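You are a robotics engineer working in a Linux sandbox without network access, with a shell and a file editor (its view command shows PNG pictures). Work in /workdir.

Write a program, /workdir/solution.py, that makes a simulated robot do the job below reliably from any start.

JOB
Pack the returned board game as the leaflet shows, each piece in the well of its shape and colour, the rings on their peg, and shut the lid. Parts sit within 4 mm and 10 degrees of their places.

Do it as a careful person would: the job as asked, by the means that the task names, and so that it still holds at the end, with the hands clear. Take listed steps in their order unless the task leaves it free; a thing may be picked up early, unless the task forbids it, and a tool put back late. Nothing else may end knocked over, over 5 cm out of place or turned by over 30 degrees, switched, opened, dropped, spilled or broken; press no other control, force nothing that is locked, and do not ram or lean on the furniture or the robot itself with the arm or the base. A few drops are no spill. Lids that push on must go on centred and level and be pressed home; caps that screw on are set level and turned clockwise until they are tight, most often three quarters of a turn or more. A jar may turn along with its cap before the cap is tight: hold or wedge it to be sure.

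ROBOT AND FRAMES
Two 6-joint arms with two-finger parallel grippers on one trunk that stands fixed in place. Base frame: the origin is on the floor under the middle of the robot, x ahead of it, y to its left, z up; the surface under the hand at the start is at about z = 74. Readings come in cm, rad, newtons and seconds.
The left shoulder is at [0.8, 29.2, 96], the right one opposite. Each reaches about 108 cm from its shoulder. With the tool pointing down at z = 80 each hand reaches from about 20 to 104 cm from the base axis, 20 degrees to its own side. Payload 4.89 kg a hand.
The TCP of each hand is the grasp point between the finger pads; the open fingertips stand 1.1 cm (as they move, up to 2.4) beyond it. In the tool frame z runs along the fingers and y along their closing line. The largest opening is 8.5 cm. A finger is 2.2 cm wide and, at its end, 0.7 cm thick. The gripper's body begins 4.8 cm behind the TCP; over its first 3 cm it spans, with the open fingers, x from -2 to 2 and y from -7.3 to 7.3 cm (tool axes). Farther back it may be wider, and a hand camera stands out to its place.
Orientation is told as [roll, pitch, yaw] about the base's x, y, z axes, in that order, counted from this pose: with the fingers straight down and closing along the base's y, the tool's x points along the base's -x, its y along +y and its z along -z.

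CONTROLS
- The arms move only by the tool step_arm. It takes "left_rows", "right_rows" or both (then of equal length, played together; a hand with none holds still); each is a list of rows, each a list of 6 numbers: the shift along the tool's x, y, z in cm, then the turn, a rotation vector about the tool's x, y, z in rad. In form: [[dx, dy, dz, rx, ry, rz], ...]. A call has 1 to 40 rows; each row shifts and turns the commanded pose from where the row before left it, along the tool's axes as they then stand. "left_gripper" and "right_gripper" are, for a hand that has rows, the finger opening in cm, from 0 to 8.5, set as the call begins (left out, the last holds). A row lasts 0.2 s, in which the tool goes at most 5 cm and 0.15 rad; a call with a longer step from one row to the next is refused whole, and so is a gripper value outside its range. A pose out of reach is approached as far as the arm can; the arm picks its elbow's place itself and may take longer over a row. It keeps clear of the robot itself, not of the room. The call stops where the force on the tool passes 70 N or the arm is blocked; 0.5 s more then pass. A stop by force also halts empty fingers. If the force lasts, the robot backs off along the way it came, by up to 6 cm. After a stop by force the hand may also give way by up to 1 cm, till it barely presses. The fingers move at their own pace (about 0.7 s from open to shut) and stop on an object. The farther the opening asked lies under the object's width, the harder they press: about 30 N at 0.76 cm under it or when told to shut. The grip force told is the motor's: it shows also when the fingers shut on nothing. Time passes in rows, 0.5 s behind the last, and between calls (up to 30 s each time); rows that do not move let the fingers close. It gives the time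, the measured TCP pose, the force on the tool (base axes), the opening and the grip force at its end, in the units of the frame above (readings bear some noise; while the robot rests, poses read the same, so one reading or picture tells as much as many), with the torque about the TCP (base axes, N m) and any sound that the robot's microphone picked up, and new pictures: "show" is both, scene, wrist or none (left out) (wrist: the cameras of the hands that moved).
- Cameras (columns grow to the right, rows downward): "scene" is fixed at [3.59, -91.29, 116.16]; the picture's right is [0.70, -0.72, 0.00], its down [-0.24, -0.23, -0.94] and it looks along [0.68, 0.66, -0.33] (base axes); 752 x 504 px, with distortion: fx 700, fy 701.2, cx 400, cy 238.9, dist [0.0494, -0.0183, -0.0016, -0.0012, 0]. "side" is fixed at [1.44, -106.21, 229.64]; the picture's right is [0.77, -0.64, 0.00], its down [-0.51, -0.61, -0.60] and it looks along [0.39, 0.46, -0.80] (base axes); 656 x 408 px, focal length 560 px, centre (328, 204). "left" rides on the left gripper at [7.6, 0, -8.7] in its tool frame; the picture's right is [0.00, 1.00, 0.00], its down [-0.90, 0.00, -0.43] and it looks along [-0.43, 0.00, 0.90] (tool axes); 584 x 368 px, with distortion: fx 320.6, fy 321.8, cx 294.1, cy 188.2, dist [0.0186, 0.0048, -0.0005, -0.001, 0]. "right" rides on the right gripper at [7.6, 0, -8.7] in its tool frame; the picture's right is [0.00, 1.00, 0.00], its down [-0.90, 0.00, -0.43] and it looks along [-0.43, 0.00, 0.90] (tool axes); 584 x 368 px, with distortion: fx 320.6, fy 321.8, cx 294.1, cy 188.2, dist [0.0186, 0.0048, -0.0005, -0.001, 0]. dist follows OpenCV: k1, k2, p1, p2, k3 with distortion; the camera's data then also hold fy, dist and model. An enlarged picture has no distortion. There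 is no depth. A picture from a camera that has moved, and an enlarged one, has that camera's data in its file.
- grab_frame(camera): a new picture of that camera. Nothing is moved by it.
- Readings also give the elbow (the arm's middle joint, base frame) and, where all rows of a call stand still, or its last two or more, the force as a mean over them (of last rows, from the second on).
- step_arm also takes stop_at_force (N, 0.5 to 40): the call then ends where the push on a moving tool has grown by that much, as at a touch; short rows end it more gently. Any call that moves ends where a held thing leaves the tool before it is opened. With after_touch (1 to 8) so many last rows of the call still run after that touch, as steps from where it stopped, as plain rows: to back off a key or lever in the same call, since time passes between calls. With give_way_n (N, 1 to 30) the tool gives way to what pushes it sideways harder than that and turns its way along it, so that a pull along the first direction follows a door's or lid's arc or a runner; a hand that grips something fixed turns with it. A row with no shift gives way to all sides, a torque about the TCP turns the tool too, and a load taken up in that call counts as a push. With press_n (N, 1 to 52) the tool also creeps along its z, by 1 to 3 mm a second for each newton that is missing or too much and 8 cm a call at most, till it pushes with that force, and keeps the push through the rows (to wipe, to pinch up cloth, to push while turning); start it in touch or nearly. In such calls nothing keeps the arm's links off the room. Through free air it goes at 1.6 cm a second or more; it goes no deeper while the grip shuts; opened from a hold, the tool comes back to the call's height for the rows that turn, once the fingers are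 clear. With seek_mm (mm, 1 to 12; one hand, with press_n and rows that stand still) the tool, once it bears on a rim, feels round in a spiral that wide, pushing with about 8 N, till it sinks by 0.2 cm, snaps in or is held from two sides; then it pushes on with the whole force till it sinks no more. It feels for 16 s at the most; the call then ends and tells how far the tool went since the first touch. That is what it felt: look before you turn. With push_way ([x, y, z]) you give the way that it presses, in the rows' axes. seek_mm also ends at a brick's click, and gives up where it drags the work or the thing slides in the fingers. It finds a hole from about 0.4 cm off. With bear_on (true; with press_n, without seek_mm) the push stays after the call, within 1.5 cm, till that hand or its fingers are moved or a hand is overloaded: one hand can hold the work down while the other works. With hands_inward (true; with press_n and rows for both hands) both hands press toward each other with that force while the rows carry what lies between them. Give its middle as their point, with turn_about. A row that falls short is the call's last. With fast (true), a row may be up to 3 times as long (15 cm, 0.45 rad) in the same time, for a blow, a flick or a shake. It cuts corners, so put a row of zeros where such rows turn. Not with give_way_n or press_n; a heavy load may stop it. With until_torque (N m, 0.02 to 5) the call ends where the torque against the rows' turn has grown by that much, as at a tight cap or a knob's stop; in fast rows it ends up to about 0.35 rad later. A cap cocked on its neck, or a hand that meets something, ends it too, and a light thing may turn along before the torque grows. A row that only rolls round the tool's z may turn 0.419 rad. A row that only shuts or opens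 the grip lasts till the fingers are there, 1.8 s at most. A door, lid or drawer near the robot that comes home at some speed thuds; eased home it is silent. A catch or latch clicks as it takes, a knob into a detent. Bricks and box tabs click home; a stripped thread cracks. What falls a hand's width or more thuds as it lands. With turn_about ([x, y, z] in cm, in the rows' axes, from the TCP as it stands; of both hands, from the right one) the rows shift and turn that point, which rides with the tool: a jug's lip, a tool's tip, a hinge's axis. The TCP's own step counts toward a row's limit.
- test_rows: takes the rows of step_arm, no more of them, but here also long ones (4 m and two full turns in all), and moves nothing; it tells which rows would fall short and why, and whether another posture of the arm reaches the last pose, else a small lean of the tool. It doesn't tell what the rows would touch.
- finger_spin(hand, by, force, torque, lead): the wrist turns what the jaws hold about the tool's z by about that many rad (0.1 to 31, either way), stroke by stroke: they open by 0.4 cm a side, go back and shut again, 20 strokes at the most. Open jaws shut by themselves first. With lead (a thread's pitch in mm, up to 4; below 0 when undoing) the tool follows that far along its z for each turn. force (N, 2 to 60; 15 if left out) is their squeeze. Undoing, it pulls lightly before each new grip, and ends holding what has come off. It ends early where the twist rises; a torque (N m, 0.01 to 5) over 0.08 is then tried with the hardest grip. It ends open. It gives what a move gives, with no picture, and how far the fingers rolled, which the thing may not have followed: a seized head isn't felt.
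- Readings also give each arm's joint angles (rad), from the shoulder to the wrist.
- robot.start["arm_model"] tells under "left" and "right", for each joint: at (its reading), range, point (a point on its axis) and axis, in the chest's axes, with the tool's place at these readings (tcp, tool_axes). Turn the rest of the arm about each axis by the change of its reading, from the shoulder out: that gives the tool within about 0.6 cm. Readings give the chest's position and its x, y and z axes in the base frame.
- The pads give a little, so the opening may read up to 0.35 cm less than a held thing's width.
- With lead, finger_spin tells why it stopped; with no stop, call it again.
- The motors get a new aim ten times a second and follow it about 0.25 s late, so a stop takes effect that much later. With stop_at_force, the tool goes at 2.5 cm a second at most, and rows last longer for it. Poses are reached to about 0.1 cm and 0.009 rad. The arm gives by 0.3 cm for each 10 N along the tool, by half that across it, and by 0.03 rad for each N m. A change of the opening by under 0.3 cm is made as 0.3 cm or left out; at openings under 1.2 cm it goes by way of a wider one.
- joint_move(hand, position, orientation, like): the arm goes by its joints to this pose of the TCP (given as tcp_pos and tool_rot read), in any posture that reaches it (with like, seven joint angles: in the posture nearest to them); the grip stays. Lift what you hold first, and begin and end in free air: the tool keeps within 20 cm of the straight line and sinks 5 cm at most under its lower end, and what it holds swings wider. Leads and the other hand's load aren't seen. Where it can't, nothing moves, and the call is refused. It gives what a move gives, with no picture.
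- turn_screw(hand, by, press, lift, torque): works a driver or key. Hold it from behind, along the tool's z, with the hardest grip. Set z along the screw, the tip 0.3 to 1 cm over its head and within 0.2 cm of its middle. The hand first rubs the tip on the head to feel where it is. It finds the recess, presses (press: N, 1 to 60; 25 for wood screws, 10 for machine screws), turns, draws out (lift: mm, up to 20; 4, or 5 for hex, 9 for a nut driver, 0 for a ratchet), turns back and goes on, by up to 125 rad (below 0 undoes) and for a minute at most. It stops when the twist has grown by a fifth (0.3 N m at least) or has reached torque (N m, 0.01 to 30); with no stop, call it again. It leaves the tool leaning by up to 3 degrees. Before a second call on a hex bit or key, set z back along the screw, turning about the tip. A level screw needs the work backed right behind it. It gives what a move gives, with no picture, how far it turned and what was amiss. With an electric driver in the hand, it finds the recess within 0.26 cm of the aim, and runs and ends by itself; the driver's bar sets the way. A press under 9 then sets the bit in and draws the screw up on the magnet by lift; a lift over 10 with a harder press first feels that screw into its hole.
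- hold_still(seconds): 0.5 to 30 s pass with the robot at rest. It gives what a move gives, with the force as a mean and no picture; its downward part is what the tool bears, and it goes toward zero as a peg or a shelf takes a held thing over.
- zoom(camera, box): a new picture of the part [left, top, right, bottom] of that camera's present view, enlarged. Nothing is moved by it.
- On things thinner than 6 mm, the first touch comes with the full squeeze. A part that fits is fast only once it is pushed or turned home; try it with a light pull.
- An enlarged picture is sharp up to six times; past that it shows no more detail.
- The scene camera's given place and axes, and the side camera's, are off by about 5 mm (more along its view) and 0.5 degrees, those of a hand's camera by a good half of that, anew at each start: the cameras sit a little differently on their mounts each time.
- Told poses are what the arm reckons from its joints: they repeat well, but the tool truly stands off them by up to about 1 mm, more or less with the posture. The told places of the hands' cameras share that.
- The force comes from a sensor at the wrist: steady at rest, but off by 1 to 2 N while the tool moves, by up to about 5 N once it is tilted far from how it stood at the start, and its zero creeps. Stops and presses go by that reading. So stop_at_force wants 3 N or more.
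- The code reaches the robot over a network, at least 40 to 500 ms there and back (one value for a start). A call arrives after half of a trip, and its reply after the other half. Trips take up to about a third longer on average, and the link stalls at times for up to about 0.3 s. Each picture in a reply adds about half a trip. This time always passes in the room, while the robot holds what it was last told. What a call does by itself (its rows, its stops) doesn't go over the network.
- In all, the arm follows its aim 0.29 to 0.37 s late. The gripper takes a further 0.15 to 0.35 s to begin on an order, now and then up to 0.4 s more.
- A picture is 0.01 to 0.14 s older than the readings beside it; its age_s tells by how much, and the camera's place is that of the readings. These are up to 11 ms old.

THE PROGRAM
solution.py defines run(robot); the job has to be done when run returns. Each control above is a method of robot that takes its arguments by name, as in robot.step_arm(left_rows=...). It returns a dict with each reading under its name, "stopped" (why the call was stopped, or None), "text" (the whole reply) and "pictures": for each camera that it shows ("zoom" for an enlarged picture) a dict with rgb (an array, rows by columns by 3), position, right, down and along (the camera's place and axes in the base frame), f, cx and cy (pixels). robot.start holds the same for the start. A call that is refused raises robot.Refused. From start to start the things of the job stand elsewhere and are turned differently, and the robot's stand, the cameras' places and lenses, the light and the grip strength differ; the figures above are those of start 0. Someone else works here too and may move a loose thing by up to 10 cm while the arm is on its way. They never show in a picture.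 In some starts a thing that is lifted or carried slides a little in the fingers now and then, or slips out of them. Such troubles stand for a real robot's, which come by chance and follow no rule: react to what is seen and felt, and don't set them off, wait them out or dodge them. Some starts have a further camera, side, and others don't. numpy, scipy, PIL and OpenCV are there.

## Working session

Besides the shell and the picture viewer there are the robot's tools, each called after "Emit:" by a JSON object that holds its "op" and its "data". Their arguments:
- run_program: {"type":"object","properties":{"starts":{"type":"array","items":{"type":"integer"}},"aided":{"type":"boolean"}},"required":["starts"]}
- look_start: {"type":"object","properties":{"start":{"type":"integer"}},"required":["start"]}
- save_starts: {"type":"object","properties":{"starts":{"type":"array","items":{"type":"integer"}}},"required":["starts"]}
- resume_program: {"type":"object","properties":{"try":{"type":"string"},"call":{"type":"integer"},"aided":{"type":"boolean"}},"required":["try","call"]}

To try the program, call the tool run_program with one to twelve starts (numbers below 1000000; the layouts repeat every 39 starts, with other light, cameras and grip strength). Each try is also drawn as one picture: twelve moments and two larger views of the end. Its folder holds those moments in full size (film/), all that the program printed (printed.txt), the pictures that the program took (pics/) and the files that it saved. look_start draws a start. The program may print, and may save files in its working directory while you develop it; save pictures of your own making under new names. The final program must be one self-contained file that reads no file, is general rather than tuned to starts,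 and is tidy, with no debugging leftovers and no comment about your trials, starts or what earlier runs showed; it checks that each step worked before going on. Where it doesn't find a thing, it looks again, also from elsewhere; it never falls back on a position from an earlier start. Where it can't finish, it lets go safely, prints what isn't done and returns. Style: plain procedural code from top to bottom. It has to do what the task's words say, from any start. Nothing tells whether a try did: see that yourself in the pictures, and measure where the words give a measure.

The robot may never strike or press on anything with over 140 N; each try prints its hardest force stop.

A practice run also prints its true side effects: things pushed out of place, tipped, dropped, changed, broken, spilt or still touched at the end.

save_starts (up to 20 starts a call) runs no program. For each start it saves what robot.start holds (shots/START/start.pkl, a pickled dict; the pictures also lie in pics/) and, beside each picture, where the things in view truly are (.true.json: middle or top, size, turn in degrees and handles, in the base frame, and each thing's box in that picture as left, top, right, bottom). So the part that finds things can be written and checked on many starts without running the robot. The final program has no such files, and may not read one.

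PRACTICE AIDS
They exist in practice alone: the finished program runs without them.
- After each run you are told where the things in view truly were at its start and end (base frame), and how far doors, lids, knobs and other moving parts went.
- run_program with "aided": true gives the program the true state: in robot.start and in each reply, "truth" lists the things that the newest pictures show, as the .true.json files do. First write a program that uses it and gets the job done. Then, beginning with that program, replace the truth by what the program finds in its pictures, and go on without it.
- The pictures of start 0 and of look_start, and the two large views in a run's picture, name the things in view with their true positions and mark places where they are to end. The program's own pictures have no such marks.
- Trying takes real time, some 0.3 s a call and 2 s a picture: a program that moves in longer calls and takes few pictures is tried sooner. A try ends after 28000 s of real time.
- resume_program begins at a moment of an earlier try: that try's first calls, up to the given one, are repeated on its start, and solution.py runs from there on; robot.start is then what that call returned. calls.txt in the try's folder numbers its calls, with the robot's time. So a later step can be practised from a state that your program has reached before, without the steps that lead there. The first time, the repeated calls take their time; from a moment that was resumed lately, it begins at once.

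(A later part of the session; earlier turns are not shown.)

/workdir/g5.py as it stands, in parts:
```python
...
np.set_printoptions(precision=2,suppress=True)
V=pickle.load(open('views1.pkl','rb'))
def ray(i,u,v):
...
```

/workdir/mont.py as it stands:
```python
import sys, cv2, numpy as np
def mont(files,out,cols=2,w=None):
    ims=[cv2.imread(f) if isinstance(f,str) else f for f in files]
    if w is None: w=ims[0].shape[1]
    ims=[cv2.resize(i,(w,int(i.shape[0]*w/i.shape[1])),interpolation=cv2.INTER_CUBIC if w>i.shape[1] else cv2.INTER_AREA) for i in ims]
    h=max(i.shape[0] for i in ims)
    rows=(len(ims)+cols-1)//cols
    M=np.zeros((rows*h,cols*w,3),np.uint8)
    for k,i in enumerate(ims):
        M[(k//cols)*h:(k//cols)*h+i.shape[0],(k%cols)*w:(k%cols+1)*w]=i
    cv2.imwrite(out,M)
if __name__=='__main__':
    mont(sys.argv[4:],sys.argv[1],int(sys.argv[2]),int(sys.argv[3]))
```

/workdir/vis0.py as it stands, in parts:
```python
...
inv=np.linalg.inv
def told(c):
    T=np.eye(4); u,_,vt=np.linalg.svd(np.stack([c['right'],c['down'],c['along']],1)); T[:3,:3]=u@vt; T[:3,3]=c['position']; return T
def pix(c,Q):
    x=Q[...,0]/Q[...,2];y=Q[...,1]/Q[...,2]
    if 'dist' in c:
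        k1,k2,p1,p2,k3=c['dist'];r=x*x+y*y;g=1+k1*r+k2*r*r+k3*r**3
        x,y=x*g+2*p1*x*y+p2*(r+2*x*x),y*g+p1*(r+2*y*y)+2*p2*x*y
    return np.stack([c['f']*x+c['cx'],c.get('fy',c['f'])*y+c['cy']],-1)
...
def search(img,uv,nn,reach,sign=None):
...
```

View /workdir/v/a.png

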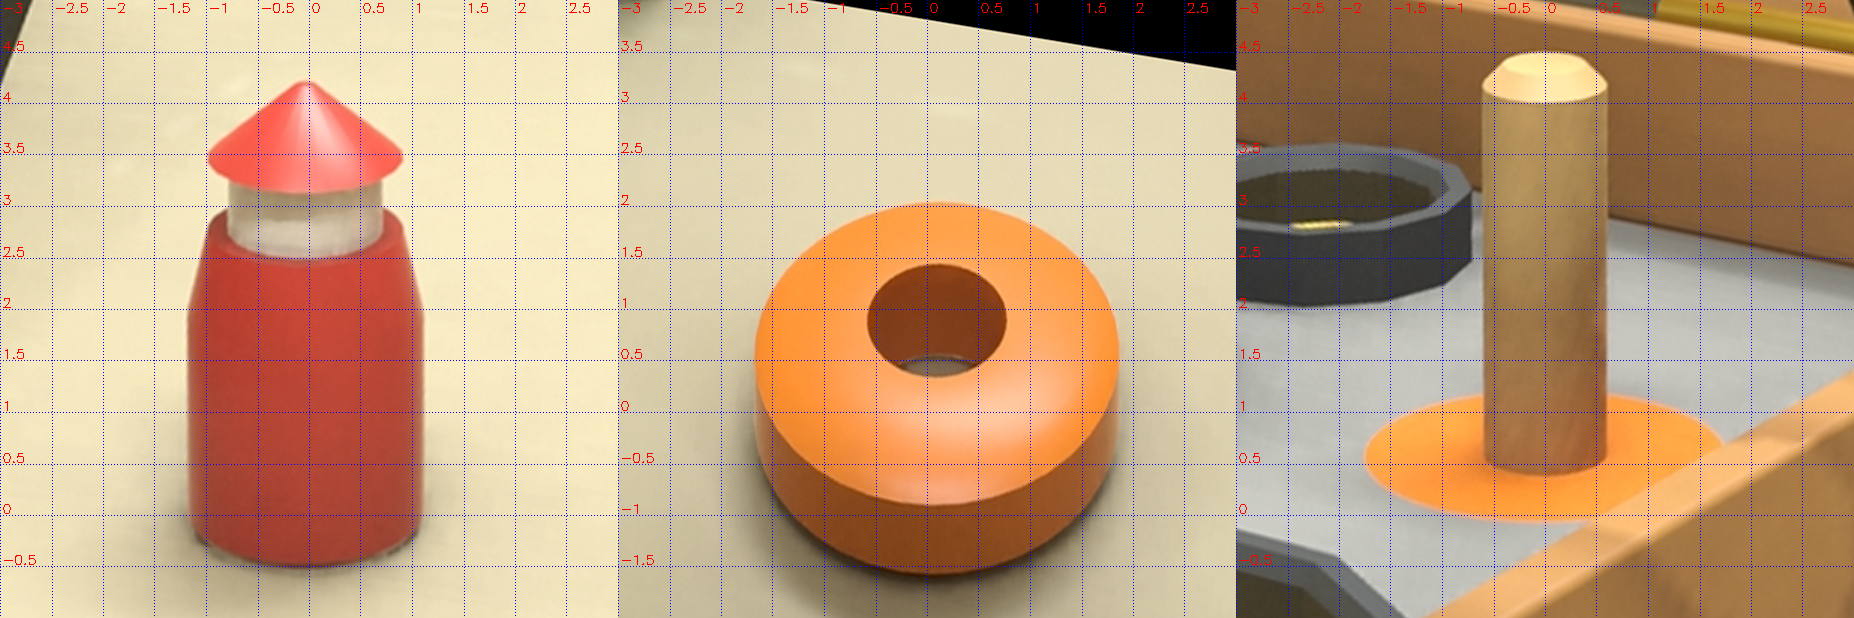

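```bash
mkdir -p /workdir/src; cd /workdir; cat > src/p1.py <<'E'
"""Pack the board game in the leaflet's order and shut the lid.

Lengths are in cm. A pose is a 4 x 4 matrix. The case's frame lies in the middle of its underside,
with x along the hinge and y toward it; a piece's frame lies in the middle of its foot.
"""
import itertools

import cv2
import numpy as np
from numpy.linalg import inv, norm
from scipy.optimize import least_squares
from scipy.sparse.csgraph import dijkstra
from scipy.spatial import ConvexHull
from scipy.spatial.transform import Rotation

# ---------------------------------------------------------------- geometry

HANDS = ("left", "right")
UP = np.array([0.0, 0.0, 1.0])
TABLE = 74.0


def pose(place=(0, 0, 0), turn=(0, 0, 0)):
    T = np.eye(4)
    T[:3, :3] = Rotation.from_rotvec(turn).as_matrix()
    T[:3, 3] = place
    return T


def frame(y, z, place):
    T = np.eye(4)
    T[:3] = np.stack([np.cross(y, z), y, z, place], 1)
    return T


def shifted(T, by):
    return pose(by) @ T


def apply(T, points):
    return np.asarray(points, float) @ T[:3, :3].T + T[:3, 3]


def unit(v):
    return v / np.maximum(norm(v, axis=-1, keepdims=True), 1e-9)


def wrap(angle, period=2 * np.pi):
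    return (angle + period / 2) % period - period / 2


def yaw_of(T):
    return np.arctan2(T[1, 0], T[0, 0])


def turn_of(T):
    return Rotation.from_matrix(T[:3, :3]).as_rotvec()


def apart(A, B):
    """The distance and the angle between two poses."""
    return norm(A[:3, 3] - B[:3, 3]), norm(turn_of(inv(A) @ B))


def grid(*axes):
    return np.array(list(itertools.product(*axes)), float)


def polygon(corners, radius):
    t = np.arange(corners) * 2 * np.pi / corners
    return radius * np.stack([np.cos(t), np.sin(t)], 1)


def rectangle(length, width):
    return np.array([[-1, -1], [1, -1], [1, 1], [-1, 1]]) * [length / 2, width / 2]


def grown(outline, by):
    side = unit(np.roll(outline, -1, 0) - outline) @ [[0, -1], [1, 0]]
    last = np.roll(side, 1, 0)
    return outline + by * (side + last) / (1 + (side * last).sum(1))[:, None]


def prism(outline, *levels):
    return np.array([[x, y, z] for z in levels for x, y in outline], float)


def lathe(*profile):
    return np.vstack([prism(polygon(24, r), z) for r, z in profile])


def solid(corners):
    """A convex body, as its corners, its face planes and a ball round it."""
    hull = ConvexHull(corners)
    corners = hull.points[hull.vertices]
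    middle = (corners.min(0) + corners.max(0)) / 2
    return {"corners": corners, "planes": np.unique(hull.equations.round(5), axis=0),
            "middle": middle, "radius": norm(corners - middle, axis=1).max()}


def placed(body, T):
    normals = body["planes"][:, :3] @ T[:3, :3].T
    return {"corners": apply(T, body["corners"]), "middle": apply(T, body["middle"]), "radius": body["radius"],
            "planes": np.c_[normals, body["planes"][:, 3] - normals @ T[:3, 3]]}


def outside(body, points):
    """How far the points lie outside the body, at least; below zero inside it."""
    return (points @ body["planes"][:, :3].T + body["planes"][:, 3]).max(-1)


def hidden(eye, points, bodies, slack=0.0):
    """Which points lie behind one of the bodies, each grown by slack, as seen from the eye."""
    rays = points - eye
    ways = unit(rays)
    result = np.zeros(len(points), bool)
    for body in bodies:
        near = np.flatnonzero(norm(np.cross(ways, body["middle"] - eye), axis=1) < body["radius"] + 2 * abs(slack))
        if len(near):
            rate = rays[near] @ body["planes"][:, :3].T
            rate = np.where(abs(rate) < 1e-9, 1e-9, rate)
            cut = (slack - body["planes"][:, :3] @ eye - body["planes"][:, 3]) / rate
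            enter = np.where(rate < 0, cut, 0).max(1)
            result[near] |= enter < np.where(rate > 0, cut, 1).min(1).clip(max=1)
    return result


def edges_of(corners, step):
    """Points along a convex body's edges. A row holds the point, the edge's way and both faces' normals."""
    hull = ConvexHull(corners)
    rows = []
    for i, triangle in enumerate(hull.simplices):
        for k, j in enumerate(hull.neighbors[i]):
            first, second = hull.equations[[i, j], :3]
            if j > i and first @ second < 0.9999:
                a, b = hull.points[np.delete(triangle, k)]
                count = max(1, int(norm(b - a) / step))
                rows += [np.r_[a + (b - a) * (n + 1) / (count + 1), unit(b - a), first, second] for n in range(count)]
    return np.array(rows)


def line_of(outline, level, step):
    """Points along a level outline. A row holds the point and the line's way."""
    rows = []
    for a, b in zip(outline, np.roll(outline, -1, 0)):
        count = max(1, int(norm(b - a) / step))
        rows += [np.r_[a + (b - a) * (n + 1) / (count + 1), level, unit(b - a), 0] for n in range(count)]
    return np.array(rows)


E
cat > ba_piece.py <<'E'
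import pickle,sys
exec(open('src/p1.py').read())
from vis0 import told,pix,search
from g4 import X
from mont import mont
V=pickle.load(open('views1.pkl','rb'))
def boat(p): return np.array([[-2.6,-p['w']],[p['s'],-p['w']],[p['b'],0],[p['s'],p['w']],[-2.6,p['w']]])
M={'ring':(dict(R=1.75,h=0.7,r=1.0,H=1.0,hole=0.675,hz=1.0,bev=0.0),lambda p:([lathe((p['R'],0),(p['R'],p['h']),(p['r'],p['H']))],[line_of(polygon(24,p['hole']),p['hz'],9)]),(58.3,-45.3,0),[6,13,21,29,36]),
'boat':(dict(w=1.0,s=0.9,b=2.6,h=1.9,cl=1.7,cw=1.4,cx=-1.2,H=2.6,bev=0.08),lambda p:([prism(boat(p),0,p['h']),prism(rectangle(p['cl'],p['cw'])+[p['cx'],0],p['h'],p['H'])],[]),(60.6,-61.8,124),[7,14,22,30,37]),
'isl':(dict(R=2.1,h=1.8,d=1.15,bev=0.08),lambda p:([prism(polygon(6,p['R']),0,p['h'])],[line_of(polygon(24,p['d']),p['h'],9)]),(64.7,-38.4,-59),[8,15,23,31,38]),
'bea':(dict(R=1.15,h=1.9,r=.95,h2=2.8,c=.95,h3=3.45,H=4.25,bev=0.),lambda p:([lathe((p['R'],0),(p['R'],p['h']),(p['r'],p['h2'])),lathe((p['c'],p['h3']),(0.05,p['H']))],[]),(73.97,-39.77,0),[9,16,24,32,39]),
'tim':(dict(R=1.4,t=0.45,H=4.4,bev=0.04),lambda p:([prism(polygon(6,p['R']),0,p['t']),prism(polygon(6,p['R']),p['H']-p['t'],p['H'])],[]),(74,-50,-94),[10,17,25,33,40]),
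'pack':(dict(l=6.4,w=1.6,H=4.3,bev=0.03),lambda p:([prism(rectangle(p['l'],p['w']),0,p['H'])],[]),(78.1,-55.4,179),[11,18,26,34,41]),
'die':(dict(l=1.9,H=1.9,bev=0.1),lambda p:([prism(rectangle(p['l'],p['l']),0,p['H'])],[]),(70,6.5,-115),[43,46])}
ims=[]
for name,(par,build,p0,vs) in M.items():
    names=list(par); n=len(names)
    x=np.r_[[par[k] for k in names],p0[0],p0[1],np.radians(p0[2]),np.zeros(3*len(vs))]; x0=x.copy()
    sig=np.r_[[.1]*n,.3,.3,.05,[.02]*(3*len(vs))]
    C0=build(par)[0]; E0=[edges_of(c,0.3) for c in C0]
    # edge points as fixed mixes of the corners
    def mix(c,e):
        W=np.zeros((len(e),len(c)))
        for k,r in enumerate(e):
            d=c-r[:3]; t=d@r[3:6]; on=np.where(norm(d-t[:,None]*r[3:6],axis=1)<1e-6)[0]; a,b=on[t[on].argmin()],on[t[on].argmax()]
            W[k,a]=t[b]/(t[b]-t[a]);W[k,b]=1-W[k,a]
        return W
    Ws=[mix(c,e) for c,e in zip(C0,E0)]; E=np.vstack(E0)
    def pts(x,j):
        p=dict(zip(names,x)); C,L=build(p); T=inv(told(V[vs[j]])@X)@pose(np.r_[x[n:n+2],74]+x[n+3+3*j:n+6+3*j],[0,0,x[n+2]]); eye=inv(T)[:3,3]
        P=np.vstack([W@c for W,c in zip(Ws,C)]); n1,n2=E[:,6:9],E[:,9:]; d=unit(eye-P); f1,f2=(n1*d).sum(1),(n2*d).sum(1); cs=(n1*n2).sum(1)
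        sil=f1*f2<0; cre=(f1>.1)&(f2>.1)&(cs<.7)
        m=unit(np.cross(E[:,3:6],d)); m*=np.sign((m*(n1+n2)).sum(1))[:,None]; m=np.where(sil[:,None],m,unit(n1+n2))
        Q=P+p['bev']*(m-(n1+n2)/(1+cs)[:,None]); D=E[:,3:6]; ok=(sil|cre); w=np.where(sil,1,.3)
        for l in L: Q=np.vstack([Q,l[:,:3]]);P=np.vstack([P,l[:,:3]+[0,0,.1]]);D=np.vstack([D,l[:,3:]]);ok=np.r_[ok,np.ones(len(l),bool)];w=np.r_[w,np.ones(len(l))]
        return T,Q,D,ok,w,eye,C,P
    for reach in (14,10,6,4,3,3):
        obs=[]
        for j,i in enumerate(vs):
            c=V[i]; T,Q,D,ok,w,eye,C,P=pts(x,j); ok&=~hidden(eye,P,[solid(k) for k in C],-.03)
            uv=pix(c,apply(T,Q)); nn=unit(pix(c,apply(T,Q+.01*D))-uv)@[[0,1],[-1,0]]; ok&=(uv>5).all(1)&(uv<[578,360]).all(1)
            idx=np.where(ok)[0]
            if len(idx)<3: obs.append(None); continue
            off,g=search(cv2.GaussianBlur(c['rgb'].astype(np.float32),(0,0),.8),uv[idx],nn[idx],reach); k=g>4; idx=idx[k]
            obs.append((idx,uv[idx]+off[k,None]*nn[idx],nn[idx],w[idx]))
        def res(x):
            R=[]
            for j,o in enumerate(obs):
                if o: T,Q=pts(x,j)[:2]; R.append(((pix(V[vs[j]],apply(T,Q[o[0]]))-o[1])*o[2]).sum(1)*o[3])
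            return np.concatenate(R+[(x-x0)/sig*.5])
        r=least_squares(res,x,loss='cauchy',f_scale=reach/5,x_scale=sig,max_nfev=8); x=r.x
    print(name,dict(zip(names,x[:n].round(3).tolist())),x[n:n+2].round(2),np.degrees(x[n+2]).round(1),np.median(abs(r.fun)).round(2),x[n+3:].round(2))
    for j in (0,1):
        im=np.ascontiguousarray(V[vs[j]]['rgb'][...,::-1]); T,Q=pts(x,j)[:2]
        for q in pix(V[vs[j]],apply(T,Q[obs[j][0]])): cv2.circle(im,tuple(np.int32(q*16)),24,(255,0,255),-1,cv2.LINE_AA,4)
        ims.append(im[:,110:478])
mont(ims,'v/a.png',5)
E
time python3 ba_piece.py
```

```text
ring {'R': 1.773, 'h': 0.603, 'r': 1.0, 'H': 1.0, 'hole': 0.681, 'hz': 0.815, 'bev': -0.023} [ 58.28 -45.38] 0.9 0.12 [ 0.01  0.    0.05  0.07 -0.    0.08 -0.02  0.17 -0.   -0.07  0.09 -0.
  0.   -0.06  0.02]
boat {'w': 1.002, 's': 0.909, 'b': 2.608, 'h': 1.777, 'cl': 1.707, 'cw': 1.209, 'cx': -1.147, 'H': 2.598, 'bev': 0.104} [ 60.55 -61.95] 123.7 0.27 [-0.    0.    0.04 -0.01 -0.06 -0.01  0.01 -0.   -0.01  0.03  0.02 -0.
 -0.01 -0.01  0.  ]
isl {'R': 2.119, 'h': 1.851, 'd': 1.114, 'bev': 0.202} [ 64.62 -38.5 ] -58.8 0.2 [-0.01 -0.01 -0.01 -0.16 -0.07  0.03 -0.01 -0.17  0.06  0.04  0.01 -0.01
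  0.01  0.01 -0.11]
bea {'R': 1.145, 'h': 1.969, 'r': 0.899, 'h2': 2.935, 'c': 0.971, 'h3': 3.454, 'H': 4.194, 'bev': 0.01} [ 73.98 -39.7 ] -1.0 0.23 [ 0.02  0.   -0.01 -0.01 -0.03  0.01 -0.    0.01  0.01  0.    0.02  0.01
 -0.01 -0.02  0.  ]
tim {'R': 1.401, 't': 0.495, 'H': 4.406, 'bev': 0.057} [ 74.05 -50.12] -93.7 0.15 [-0.    0.01  0.01 -0.02 -0.03 -0.01  0.01 -0.   -0.01  0.03  0.03 -0.
 -0.01 -0.   -0.01]
pack {'l': 6.409, 'w': 1.602, 'H': 4.323, 'bev': 0.086} [ 78.11 -55.53] 179.3 0.11 [ 0.   -0.    0.   -0.01 -0.05 -0.02  0.01 -0.01 -0.01  0.03  0.02  0.01
 -0.02  0.   -0.02]
die {'l': 1.893, 'H': 1.947, 'bev': 0.158} [69.99  6.5 ] -115.3 0.23 [-0.02  0.03 -0.01  0.02 -0.02  0.  ]
real	0m12.722s
user	0m18.356s
sys	0m0.362s
```

View /workdir/v/a.png

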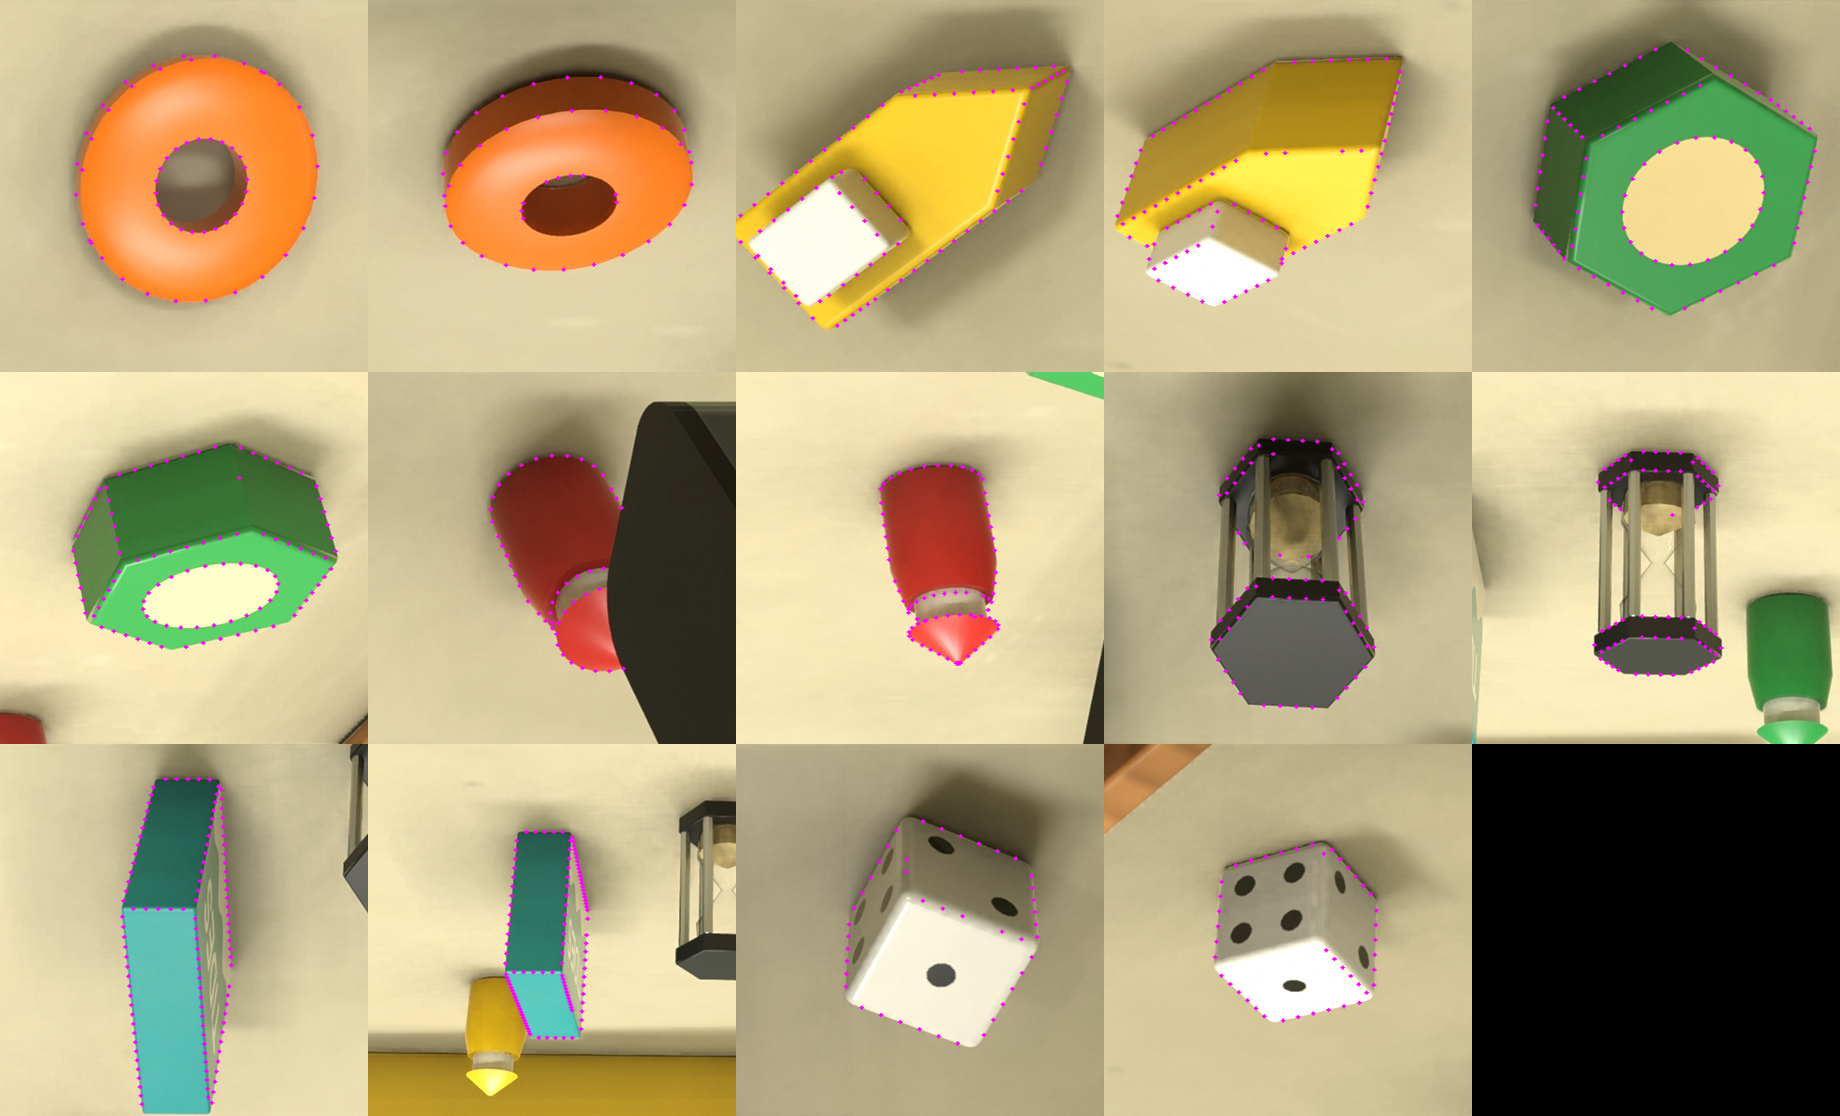

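```bash
cd /workdir; ls -la . src v | head -120; cat src/p1.py; cat vis0.py; cat truth.py; cat mont.py; cat lib0.py
```

```text
.:
total 50272
drwxr-xr-x  8 agent agent     4096 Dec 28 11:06 .
drwxr-xr-x 22 root  root      4096 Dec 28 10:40 ..
-rw-r--r--  1 agent agent      935 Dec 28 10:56 ba0.pkl
-rw-r--r--  1 agent agent     4183 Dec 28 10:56 ba_case.py
-rw-r--r--  1 agent agent     4248 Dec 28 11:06 ba_piece.py
-rw-r--r--  1 agent agent     1191 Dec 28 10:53 g.py
-rw-r--r--  1 agent agent     1064 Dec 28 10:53 g2.py
-rw-r--r--  1 agent agent      801 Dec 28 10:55 g3.py
-rw-r--r--  1 agent agent     1691 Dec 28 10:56 g4.py
-rw-r--r--  1 agent agent     1561 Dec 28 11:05 g5.py
-rw-r--r--  1 agent agent     1675 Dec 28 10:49 lib0.py
-rw-r--r--  1 agent agent      634 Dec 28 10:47 mont.py
drwxr-xr-x  2 agent agent     4096 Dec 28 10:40 pics
drwxr-xr-x  7 agent agent     4096 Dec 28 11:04 runs
drwxr-xr-x 41 agent agent     4096 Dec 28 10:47 shots
-rw-r--r--  1 agent agent     2997 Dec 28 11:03 solution.py
drwxr-xr-x  2 agent agent     4096 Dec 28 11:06 src
drwxr-xr-x  3 agent agent     4096 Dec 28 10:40 start0
-rw-r--r--  1 agent agent      783 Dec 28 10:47 stats.py
-rw-r--r--  1 agent agent      841 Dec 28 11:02 truth.py
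drwxr-xr-x  2 agent agent     4096 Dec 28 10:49 v
-rw-r--r--  1 agent agent 20160188 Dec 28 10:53 views0.pkl
-rw-r--r--  1 agent agent 31218356 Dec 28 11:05 views1.pkl
-rw-r--r--  1 agent agent     1816 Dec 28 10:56 vis0.py

src:
total 16
drwxr-xr-x 2 agent agent 4096 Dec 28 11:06 .
drwxr-xr-x 8 agent agent 4096 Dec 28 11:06 ..
-rw-r--r-- 1 agent agent 4831 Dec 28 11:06 p1.py

v:
total 6988
drwxr-xr-x 2 agent agent    4096 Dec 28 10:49 .
drwxr-xr-x 8 agent agent    4096 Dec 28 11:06 ..
-rw-r--r-- 1 agent agent 2009917 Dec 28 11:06 a.png
-rw-r--r-- 1 agent agent 2520590 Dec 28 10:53 b.png
-rw-r--r-- 1 agent agent 2612216 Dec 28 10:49 c.png
"""Pack the board game in the leaflet's order and shut the lid.

Lengths are in cm. A pose is a 4 x 4 matrix. The case's frame lies in the middle of its underside,
with x along the hinge and y toward it; a piece's frame lies in the middle of its foot.
"""
import itertools

import cv2
import numpy as np
from numpy.linalg import inv, norm
from scipy.optimize import least_squares
from scipy.sparse.csgraph import dijkstra
from scipy.spatial import ConvexHull
from scipy.spatial.transform import Rotation

# ---------------------------------------------------------------- geometry

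HANDS = ("left", "right")
UP = np.array([0.0, 0.0, 1.0])
TABLE = 74.0


def pose(place=(0, 0, 0), turn=(0, 0, 0)):
    T = np.eye(4)
    T[:3, :3] = Rotation.from_rotvec(turn).as_matrix()
    T[:3, 3] = place
    return T


def frame(y, z, place):
    T = np.eye(4)
    T[:3] = np.stack([np.cross(y, z), y, z, place], 1)
    return T


def shifted(T, by):
    return pose(by) @ T


def apply(T, points):
    return np.asarray(points, float) @ T[:3, :3].T + T[:3, 3]


def unit(v):
    return v / np.maximum(norm(v, axis=-1, keepdims=True), 1e-9)


def wrap(angle, period=2 * np.pi):
    return (angle + period / 2) % period - period / 2


def yaw_of(T):
    return np.arctan2(T[1, 0], T[0, 0])


def turn_of(T):
    return Rotation.from_matrix(T[:3, :3]).as_rotvec()


def apart(A, B):
    """The distance and the angle between two poses."""
    return norm(A[:3, 3] - B[:3, 3]), norm(turn_of(inv(A) @ B))


def grid(*axes):
    return np.array(list(itertools.product(*axes)), float)


def polygon(corners, radius):
    t = np.arange(corners) * 2 * np.pi / corners
    return radius * np.stack([np.cos(t), np.sin(t)], 1)


def rectangle(length, width):
    return np.array([[-1, -1], [1, -1], [1, 1], [-1, 1]]) * [length / 2, width / 2]


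def grown(outline, by):
    side = unit(np.roll(outline, -1, 0) - outline) @ [[0, -1], [1, 0]]
    last = np.roll(side, 1, 0)
    return outline + by * (side + last) / (1 + (side * last).sum(1))[:, None]


def prism(outline, *levels):
    return np.array([[x, y, z] for z in levels for x, y in outline], float)


def lathe(*profile):
    return np.vstack([prism(polygon(24, r), z) for r, z in profile])


def solid(corners):
    """A convex body, as its corners, its face planes and a ball round it."""
    hull = ConvexHull(corners)
    corners = hull.points[hull.vertices]
    middle = (corners.min(0) + corners.max(0)) / 2
    return {"corners": corners, "planes": np.unique(hull.equations.round(5), axis=0),
            "middle": middle, "radius": norm(corners - middle, axis=1).max()}


def placed(body, T):
    normals = body["planes"][:, :3] @ T[:3, :3].T
    return {"corners": apply(T, body["corners"]), "middle": apply(T, body["middle"]), "radius": body["radius"],
            "planes": np.c_[normals, body["planes"][:, 3] - normals @ T[:3, 3]]}


def outside(body, points):
    """How far the points lie outside the body, at least; below zero inside it."""
    return (points @ body["planes"][:, :3].T + body["planes"][:, 3]).max(-1)


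def hidden(eye, points, bodies, slack=0.0):
    """Which points lie behind one of the bodies, each grown by slack, as seen from the eye."""
    rays = points - eye
    ways = unit(rays)
    result = np.zeros(len(points), bool)
    for body in bodies:
        near = np.flatnonzero(norm(np.cross(ways, body["middle"] - eye), axis=1) < body["radius"] + 2 * abs(slack))
        if len(near):
            rate = rays[near] @ body["planes"][:, :3].T
            rate = np.where(abs(rate) < 1e-9, 1e-9, rate)
            cut = (slack - body["planes"][:, :3] @ eye - body["planes"][:, 3]) / rate
            enter = np.where(rate < 0, cut, 0).max(1)
            result[near] |= enter < np.where(rate > 0, cut, 1).min(1).clip(max=1)
    return result


def edges_of(corners, step):
    """Points along a convex body's edges. A row holds the point, the edge's way and both faces' normals."""
    hull = ConvexHull(corners)
    rows = []
    for i, triangle in enumerate(hull.simplices):
        for k, j in enumerate(hull.neighbors[i]):
            first, second = hull.equations[[i, j], :3]
            if j > i and first @ second < 0.9999:
                a, b = hull.points[np.delete(triangle, k)]
                count = max(1, int(norm(b - a) / step))
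                rows += [np.r_[a + (b - a) * (n + 1) / (count + 1), unit(b - a), first, second] for n in range(count)]
    return np.array(rows)


def line_of(outline, level, step):
    """Points along a level outline. A row holds the point and the line's way."""
    rows = []
    for a, b in zip(outline, np.roll(outline, -1, 0)):
        count = max(1, int(norm(b - a) / step))
        rows += [np.r_[a + (b - a) * (n + 1) / (count + 1), level, unit(b - a), 0] for n in range(count)]
    return np.array(rows)


import numpy as np, cv2
from scipy.spatial.transform import Rotation
from scipy.spatial import ConvexHull
def pose(p=(0,0,0),rv=(0,0,0)):
    T=np.eye(4); T[:3,:3]=Rotation.from_rotvec(rv).as_matrix(); T[:3,3]=p; return T
def apply(T,P): return np.asarray(P,float)@T[:3,:3].T+T[:3,3]
inv=np.linalg.inv
def told(c):
    T=np.eye(4); u,_,vt=np.linalg.svd(np.stack([c['right'],c['down'],c['along']],1)); T[:3,:3]=u@vt; T[:3,3]=c['position']; return T
def pix(c,Q):
    x=Q[...,0]/Q[...,2];y=Q[...,1]/Q[...,2]
    if 'dist' in c:
        k1,k2,p1,p2,k3=c['dist'];r=x*x+y*y;g=1+k1*r+k2*r*r+k3*r**3
        x,y=x*g+2*p1*x*y+p2*(r+2*x*x),y*g+p1*(r+2*y*y)+2*p2*x*y
    return np.stack([c['f']*x+c['cx'],c.get('fy',c['f'])*y+c['cy']],-1)
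def ngon(n,r,a=0):
    t=a+np.arange(n)*2*np.pi/n; return r*np.stack([np.cos(t),np.sin(t)],1)
def rect(a,b): return np.array([[-a,-b],[a,-b],[a,b],[-a,b]])/2
def grow(P,d):
    e=np.roll(P,-1,0)-P; n=np.stack([e[:,1],-e[:,0]],1)/np.linalg.norm(e,axis=1)[:,None]; m=np.roll(n,1,0)
    return P+d*(n+m)/(1+(n*m).sum(1))[:,None]
def search(img,uv,nn,reach,sign=None):
    t=np.arange(-reach-1,reach+1.01,0.5)
    tt=np.stack([-nn[:,1],nn[:,0]],1); pr=0
    for o in (-1.5,0,1.5):
        q=(uv[:,None]+t[None,:,None]*nn[:,None]+o*tt[:,None]).astype(np.float32)
        pr=pr+cv2.remap(img,q[...,0],q[...,1],cv2.INTER_LINEAR)/3
    d=pr[:,2:]-pr[:,:-2]; t=t[1:-1]
    g=np.linalg.norm(d,axis=2)
    if sign is not None:
        s=d.sum(2)/1.73*sign[:,None]; g=np.where(sign[:,None]!=0,np.maximum(s,0),g)
    pk=(g[:,1:-1]>=g[:,:-2])&(g[:,1:-1]>g[:,2:])
    sc=np.where(pk,g[:,1:-1]*np.exp(-0.5*(t[1:-1]/(reach*0.7))**2),0)
    k=sc.argmax(1)+1; i=np.arange(len(k))
    a,b,c=g[i,k-1],g[i,k],g[i,k+1]
    off=t[k]+0.25*(a-c)/np.minimum(a-2*b+c,-1e-6)
    return off,np.where(sc.max(1)>0,b,0)
import json,glob,numpy as np
def truth(s):
    T={}
    for f in glob.glob(f'/workdir/shots/{s}/pics/*.true.json'):
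        for t in json.load(open(f))['things']:
            T[(t['name'],tuple(t['centre']))]=t
    return list(T.values())
if __name__=='__main__':
  mind=[]
  for s in range(39):
    T=truth(s); c=[t for t in T if 'case' in t['name']][0]; a=np.radians(c['yaw']); R=np.array([[np.cos(a),np.sin(a)],[-np.sin(a),np.cos(a)]])
    out=[]
    for t in T:
        if t is c: continue
        p=np.array(t['centre'][:2]); u,v=R@(p-c['centre'][:2]); d=min(np.hypot(*(p-[6,42])),np.hypot(*(p-[6,-42])))
        if (abs(u)<21 and v>9) or d>92: out.append(f"{t['name'].split()[-1]} u{u:.0f} v{v:.1f} d{d:.0f}")
        mind.append((max(abs(u)-16.6,abs(v)-11.1),t['name']))
    print(s,c['yaw'],'; '.join(out))
  print(sorted(mind)[:5])
import sys, cv2, numpy as np
def mont(files,out,cols=2,w=None):
    ims=[cv2.imread(f) if isinstance(f,str) else f for f in files]
    if w is None: w=ims[0].shape[1]
    ims=[cv2.resize(i,(w,int(i.shape[0]*w/i.shape[1])),interpolation=cv2.INTER_CUBIC if w>i.shape[1] else cv2.INTER_AREA) for i in ims]
    h=max(i.shape[0] for i in ims)
    rows=(len(ims)+cols-1)//cols
    M=np.zeros((rows*h,cols*w,3),np.uint8)
    for k,i in enumerate(ims):
        M[(k//cols)*h:(k//cols)*h+i.shape[0],(k%cols)*w:(k%cols+1)*w]=i
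    cv2.imwrite(out,M)
if __name__=='__main__':
    mont(sys.argv[4:],sys.argv[1],int(sys.argv[2]),int(sys.argv[3]))
import numpy as np, cv2, pickle
from scipy.spatial.transform import Rotation as Rot
R0=np.diag([-1.,1.,-1.])
def rot(rpy): return Rot.from_euler('xyz',rpy).as_matrix()@R0
def proj(c,P):
    P=np.asarray(P,float); d=P-np.array(c['position'])
    x=d@np.array(c['right']);y=d@np.array(c['down']);z=d@np.array(c['along'])
    x=x/z;y=y/z
    if 'dist' in c:
        k1,k2,p1,p2,k3=c['dist'];r=x*x+y*y;g=1+k1*r+k2*r*r+k3*r**3
        x,y=x*g+2*p1*x*y+p2*(r+2*x*x),y*g+p1*(r+2*y*y)+2*p2*x*y
    return np.stack([c['f']*x+c['cx'],c.get('fy',c['f'])*y+c['cy']],-1)
class Rb:
    def __init__(s,robot): s.robot=robot; s.r=robot.start; s.out=[]; s.cam=dict(robot.start['pictures'])
    def move(s,h,p,R,**k):
        r=s.r; p0=np.array(r[h+'_tcp_pos']); Ra=rot(r[h+'_tool_rot']); p=np.array(p,float)
        rv=Rot.from_matrix(Ra.T@R).as_rotvec()
        n=int(max(np.linalg.norm(p-p0)/4,np.linalg.norm(rv)/0.14))+1
        rows=[];Rc=Ra
        for i in range(n):
            rows.append(list(Rc.T@(p-p0)/n)+list(rv/n)); Rc=Rc@Rot.from_rotvec(rv/n).as_matrix()
        rows+=[[0]*6]*2
        s.r=s.robot.step_arm(**{h+'_rows':rows},**k); r=s.r
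        print(h,r['time_s'],r['stopped'],r[h+'_tcp_pos'],r[h+'_tool_rot'],r[h+'_wrist_force'],r[h+'_opening'],r[h+'_joint angles'])
        s.cam.update(r['pictures'])
        if r['pictures']: s.out.append(r)
        return s.r
    def zoom(s,cam,P,k):
        c=s.cam[cam]; u,v=proj(c,P); H,W=c['rgb'].shape[:2]; w,h=W/k/2,H/k/2
        u=np.clip(u,w,W-w);v=np.clip(v,h,H-h)
        r=s.robot.zoom(camera=cam,box=[int(u-w),int(v-h),int(u+w),int(v+h)]); s.out.append(r); return r
    def save(s): pickle.dump(s.out,open('out.pkl','wb'))
```

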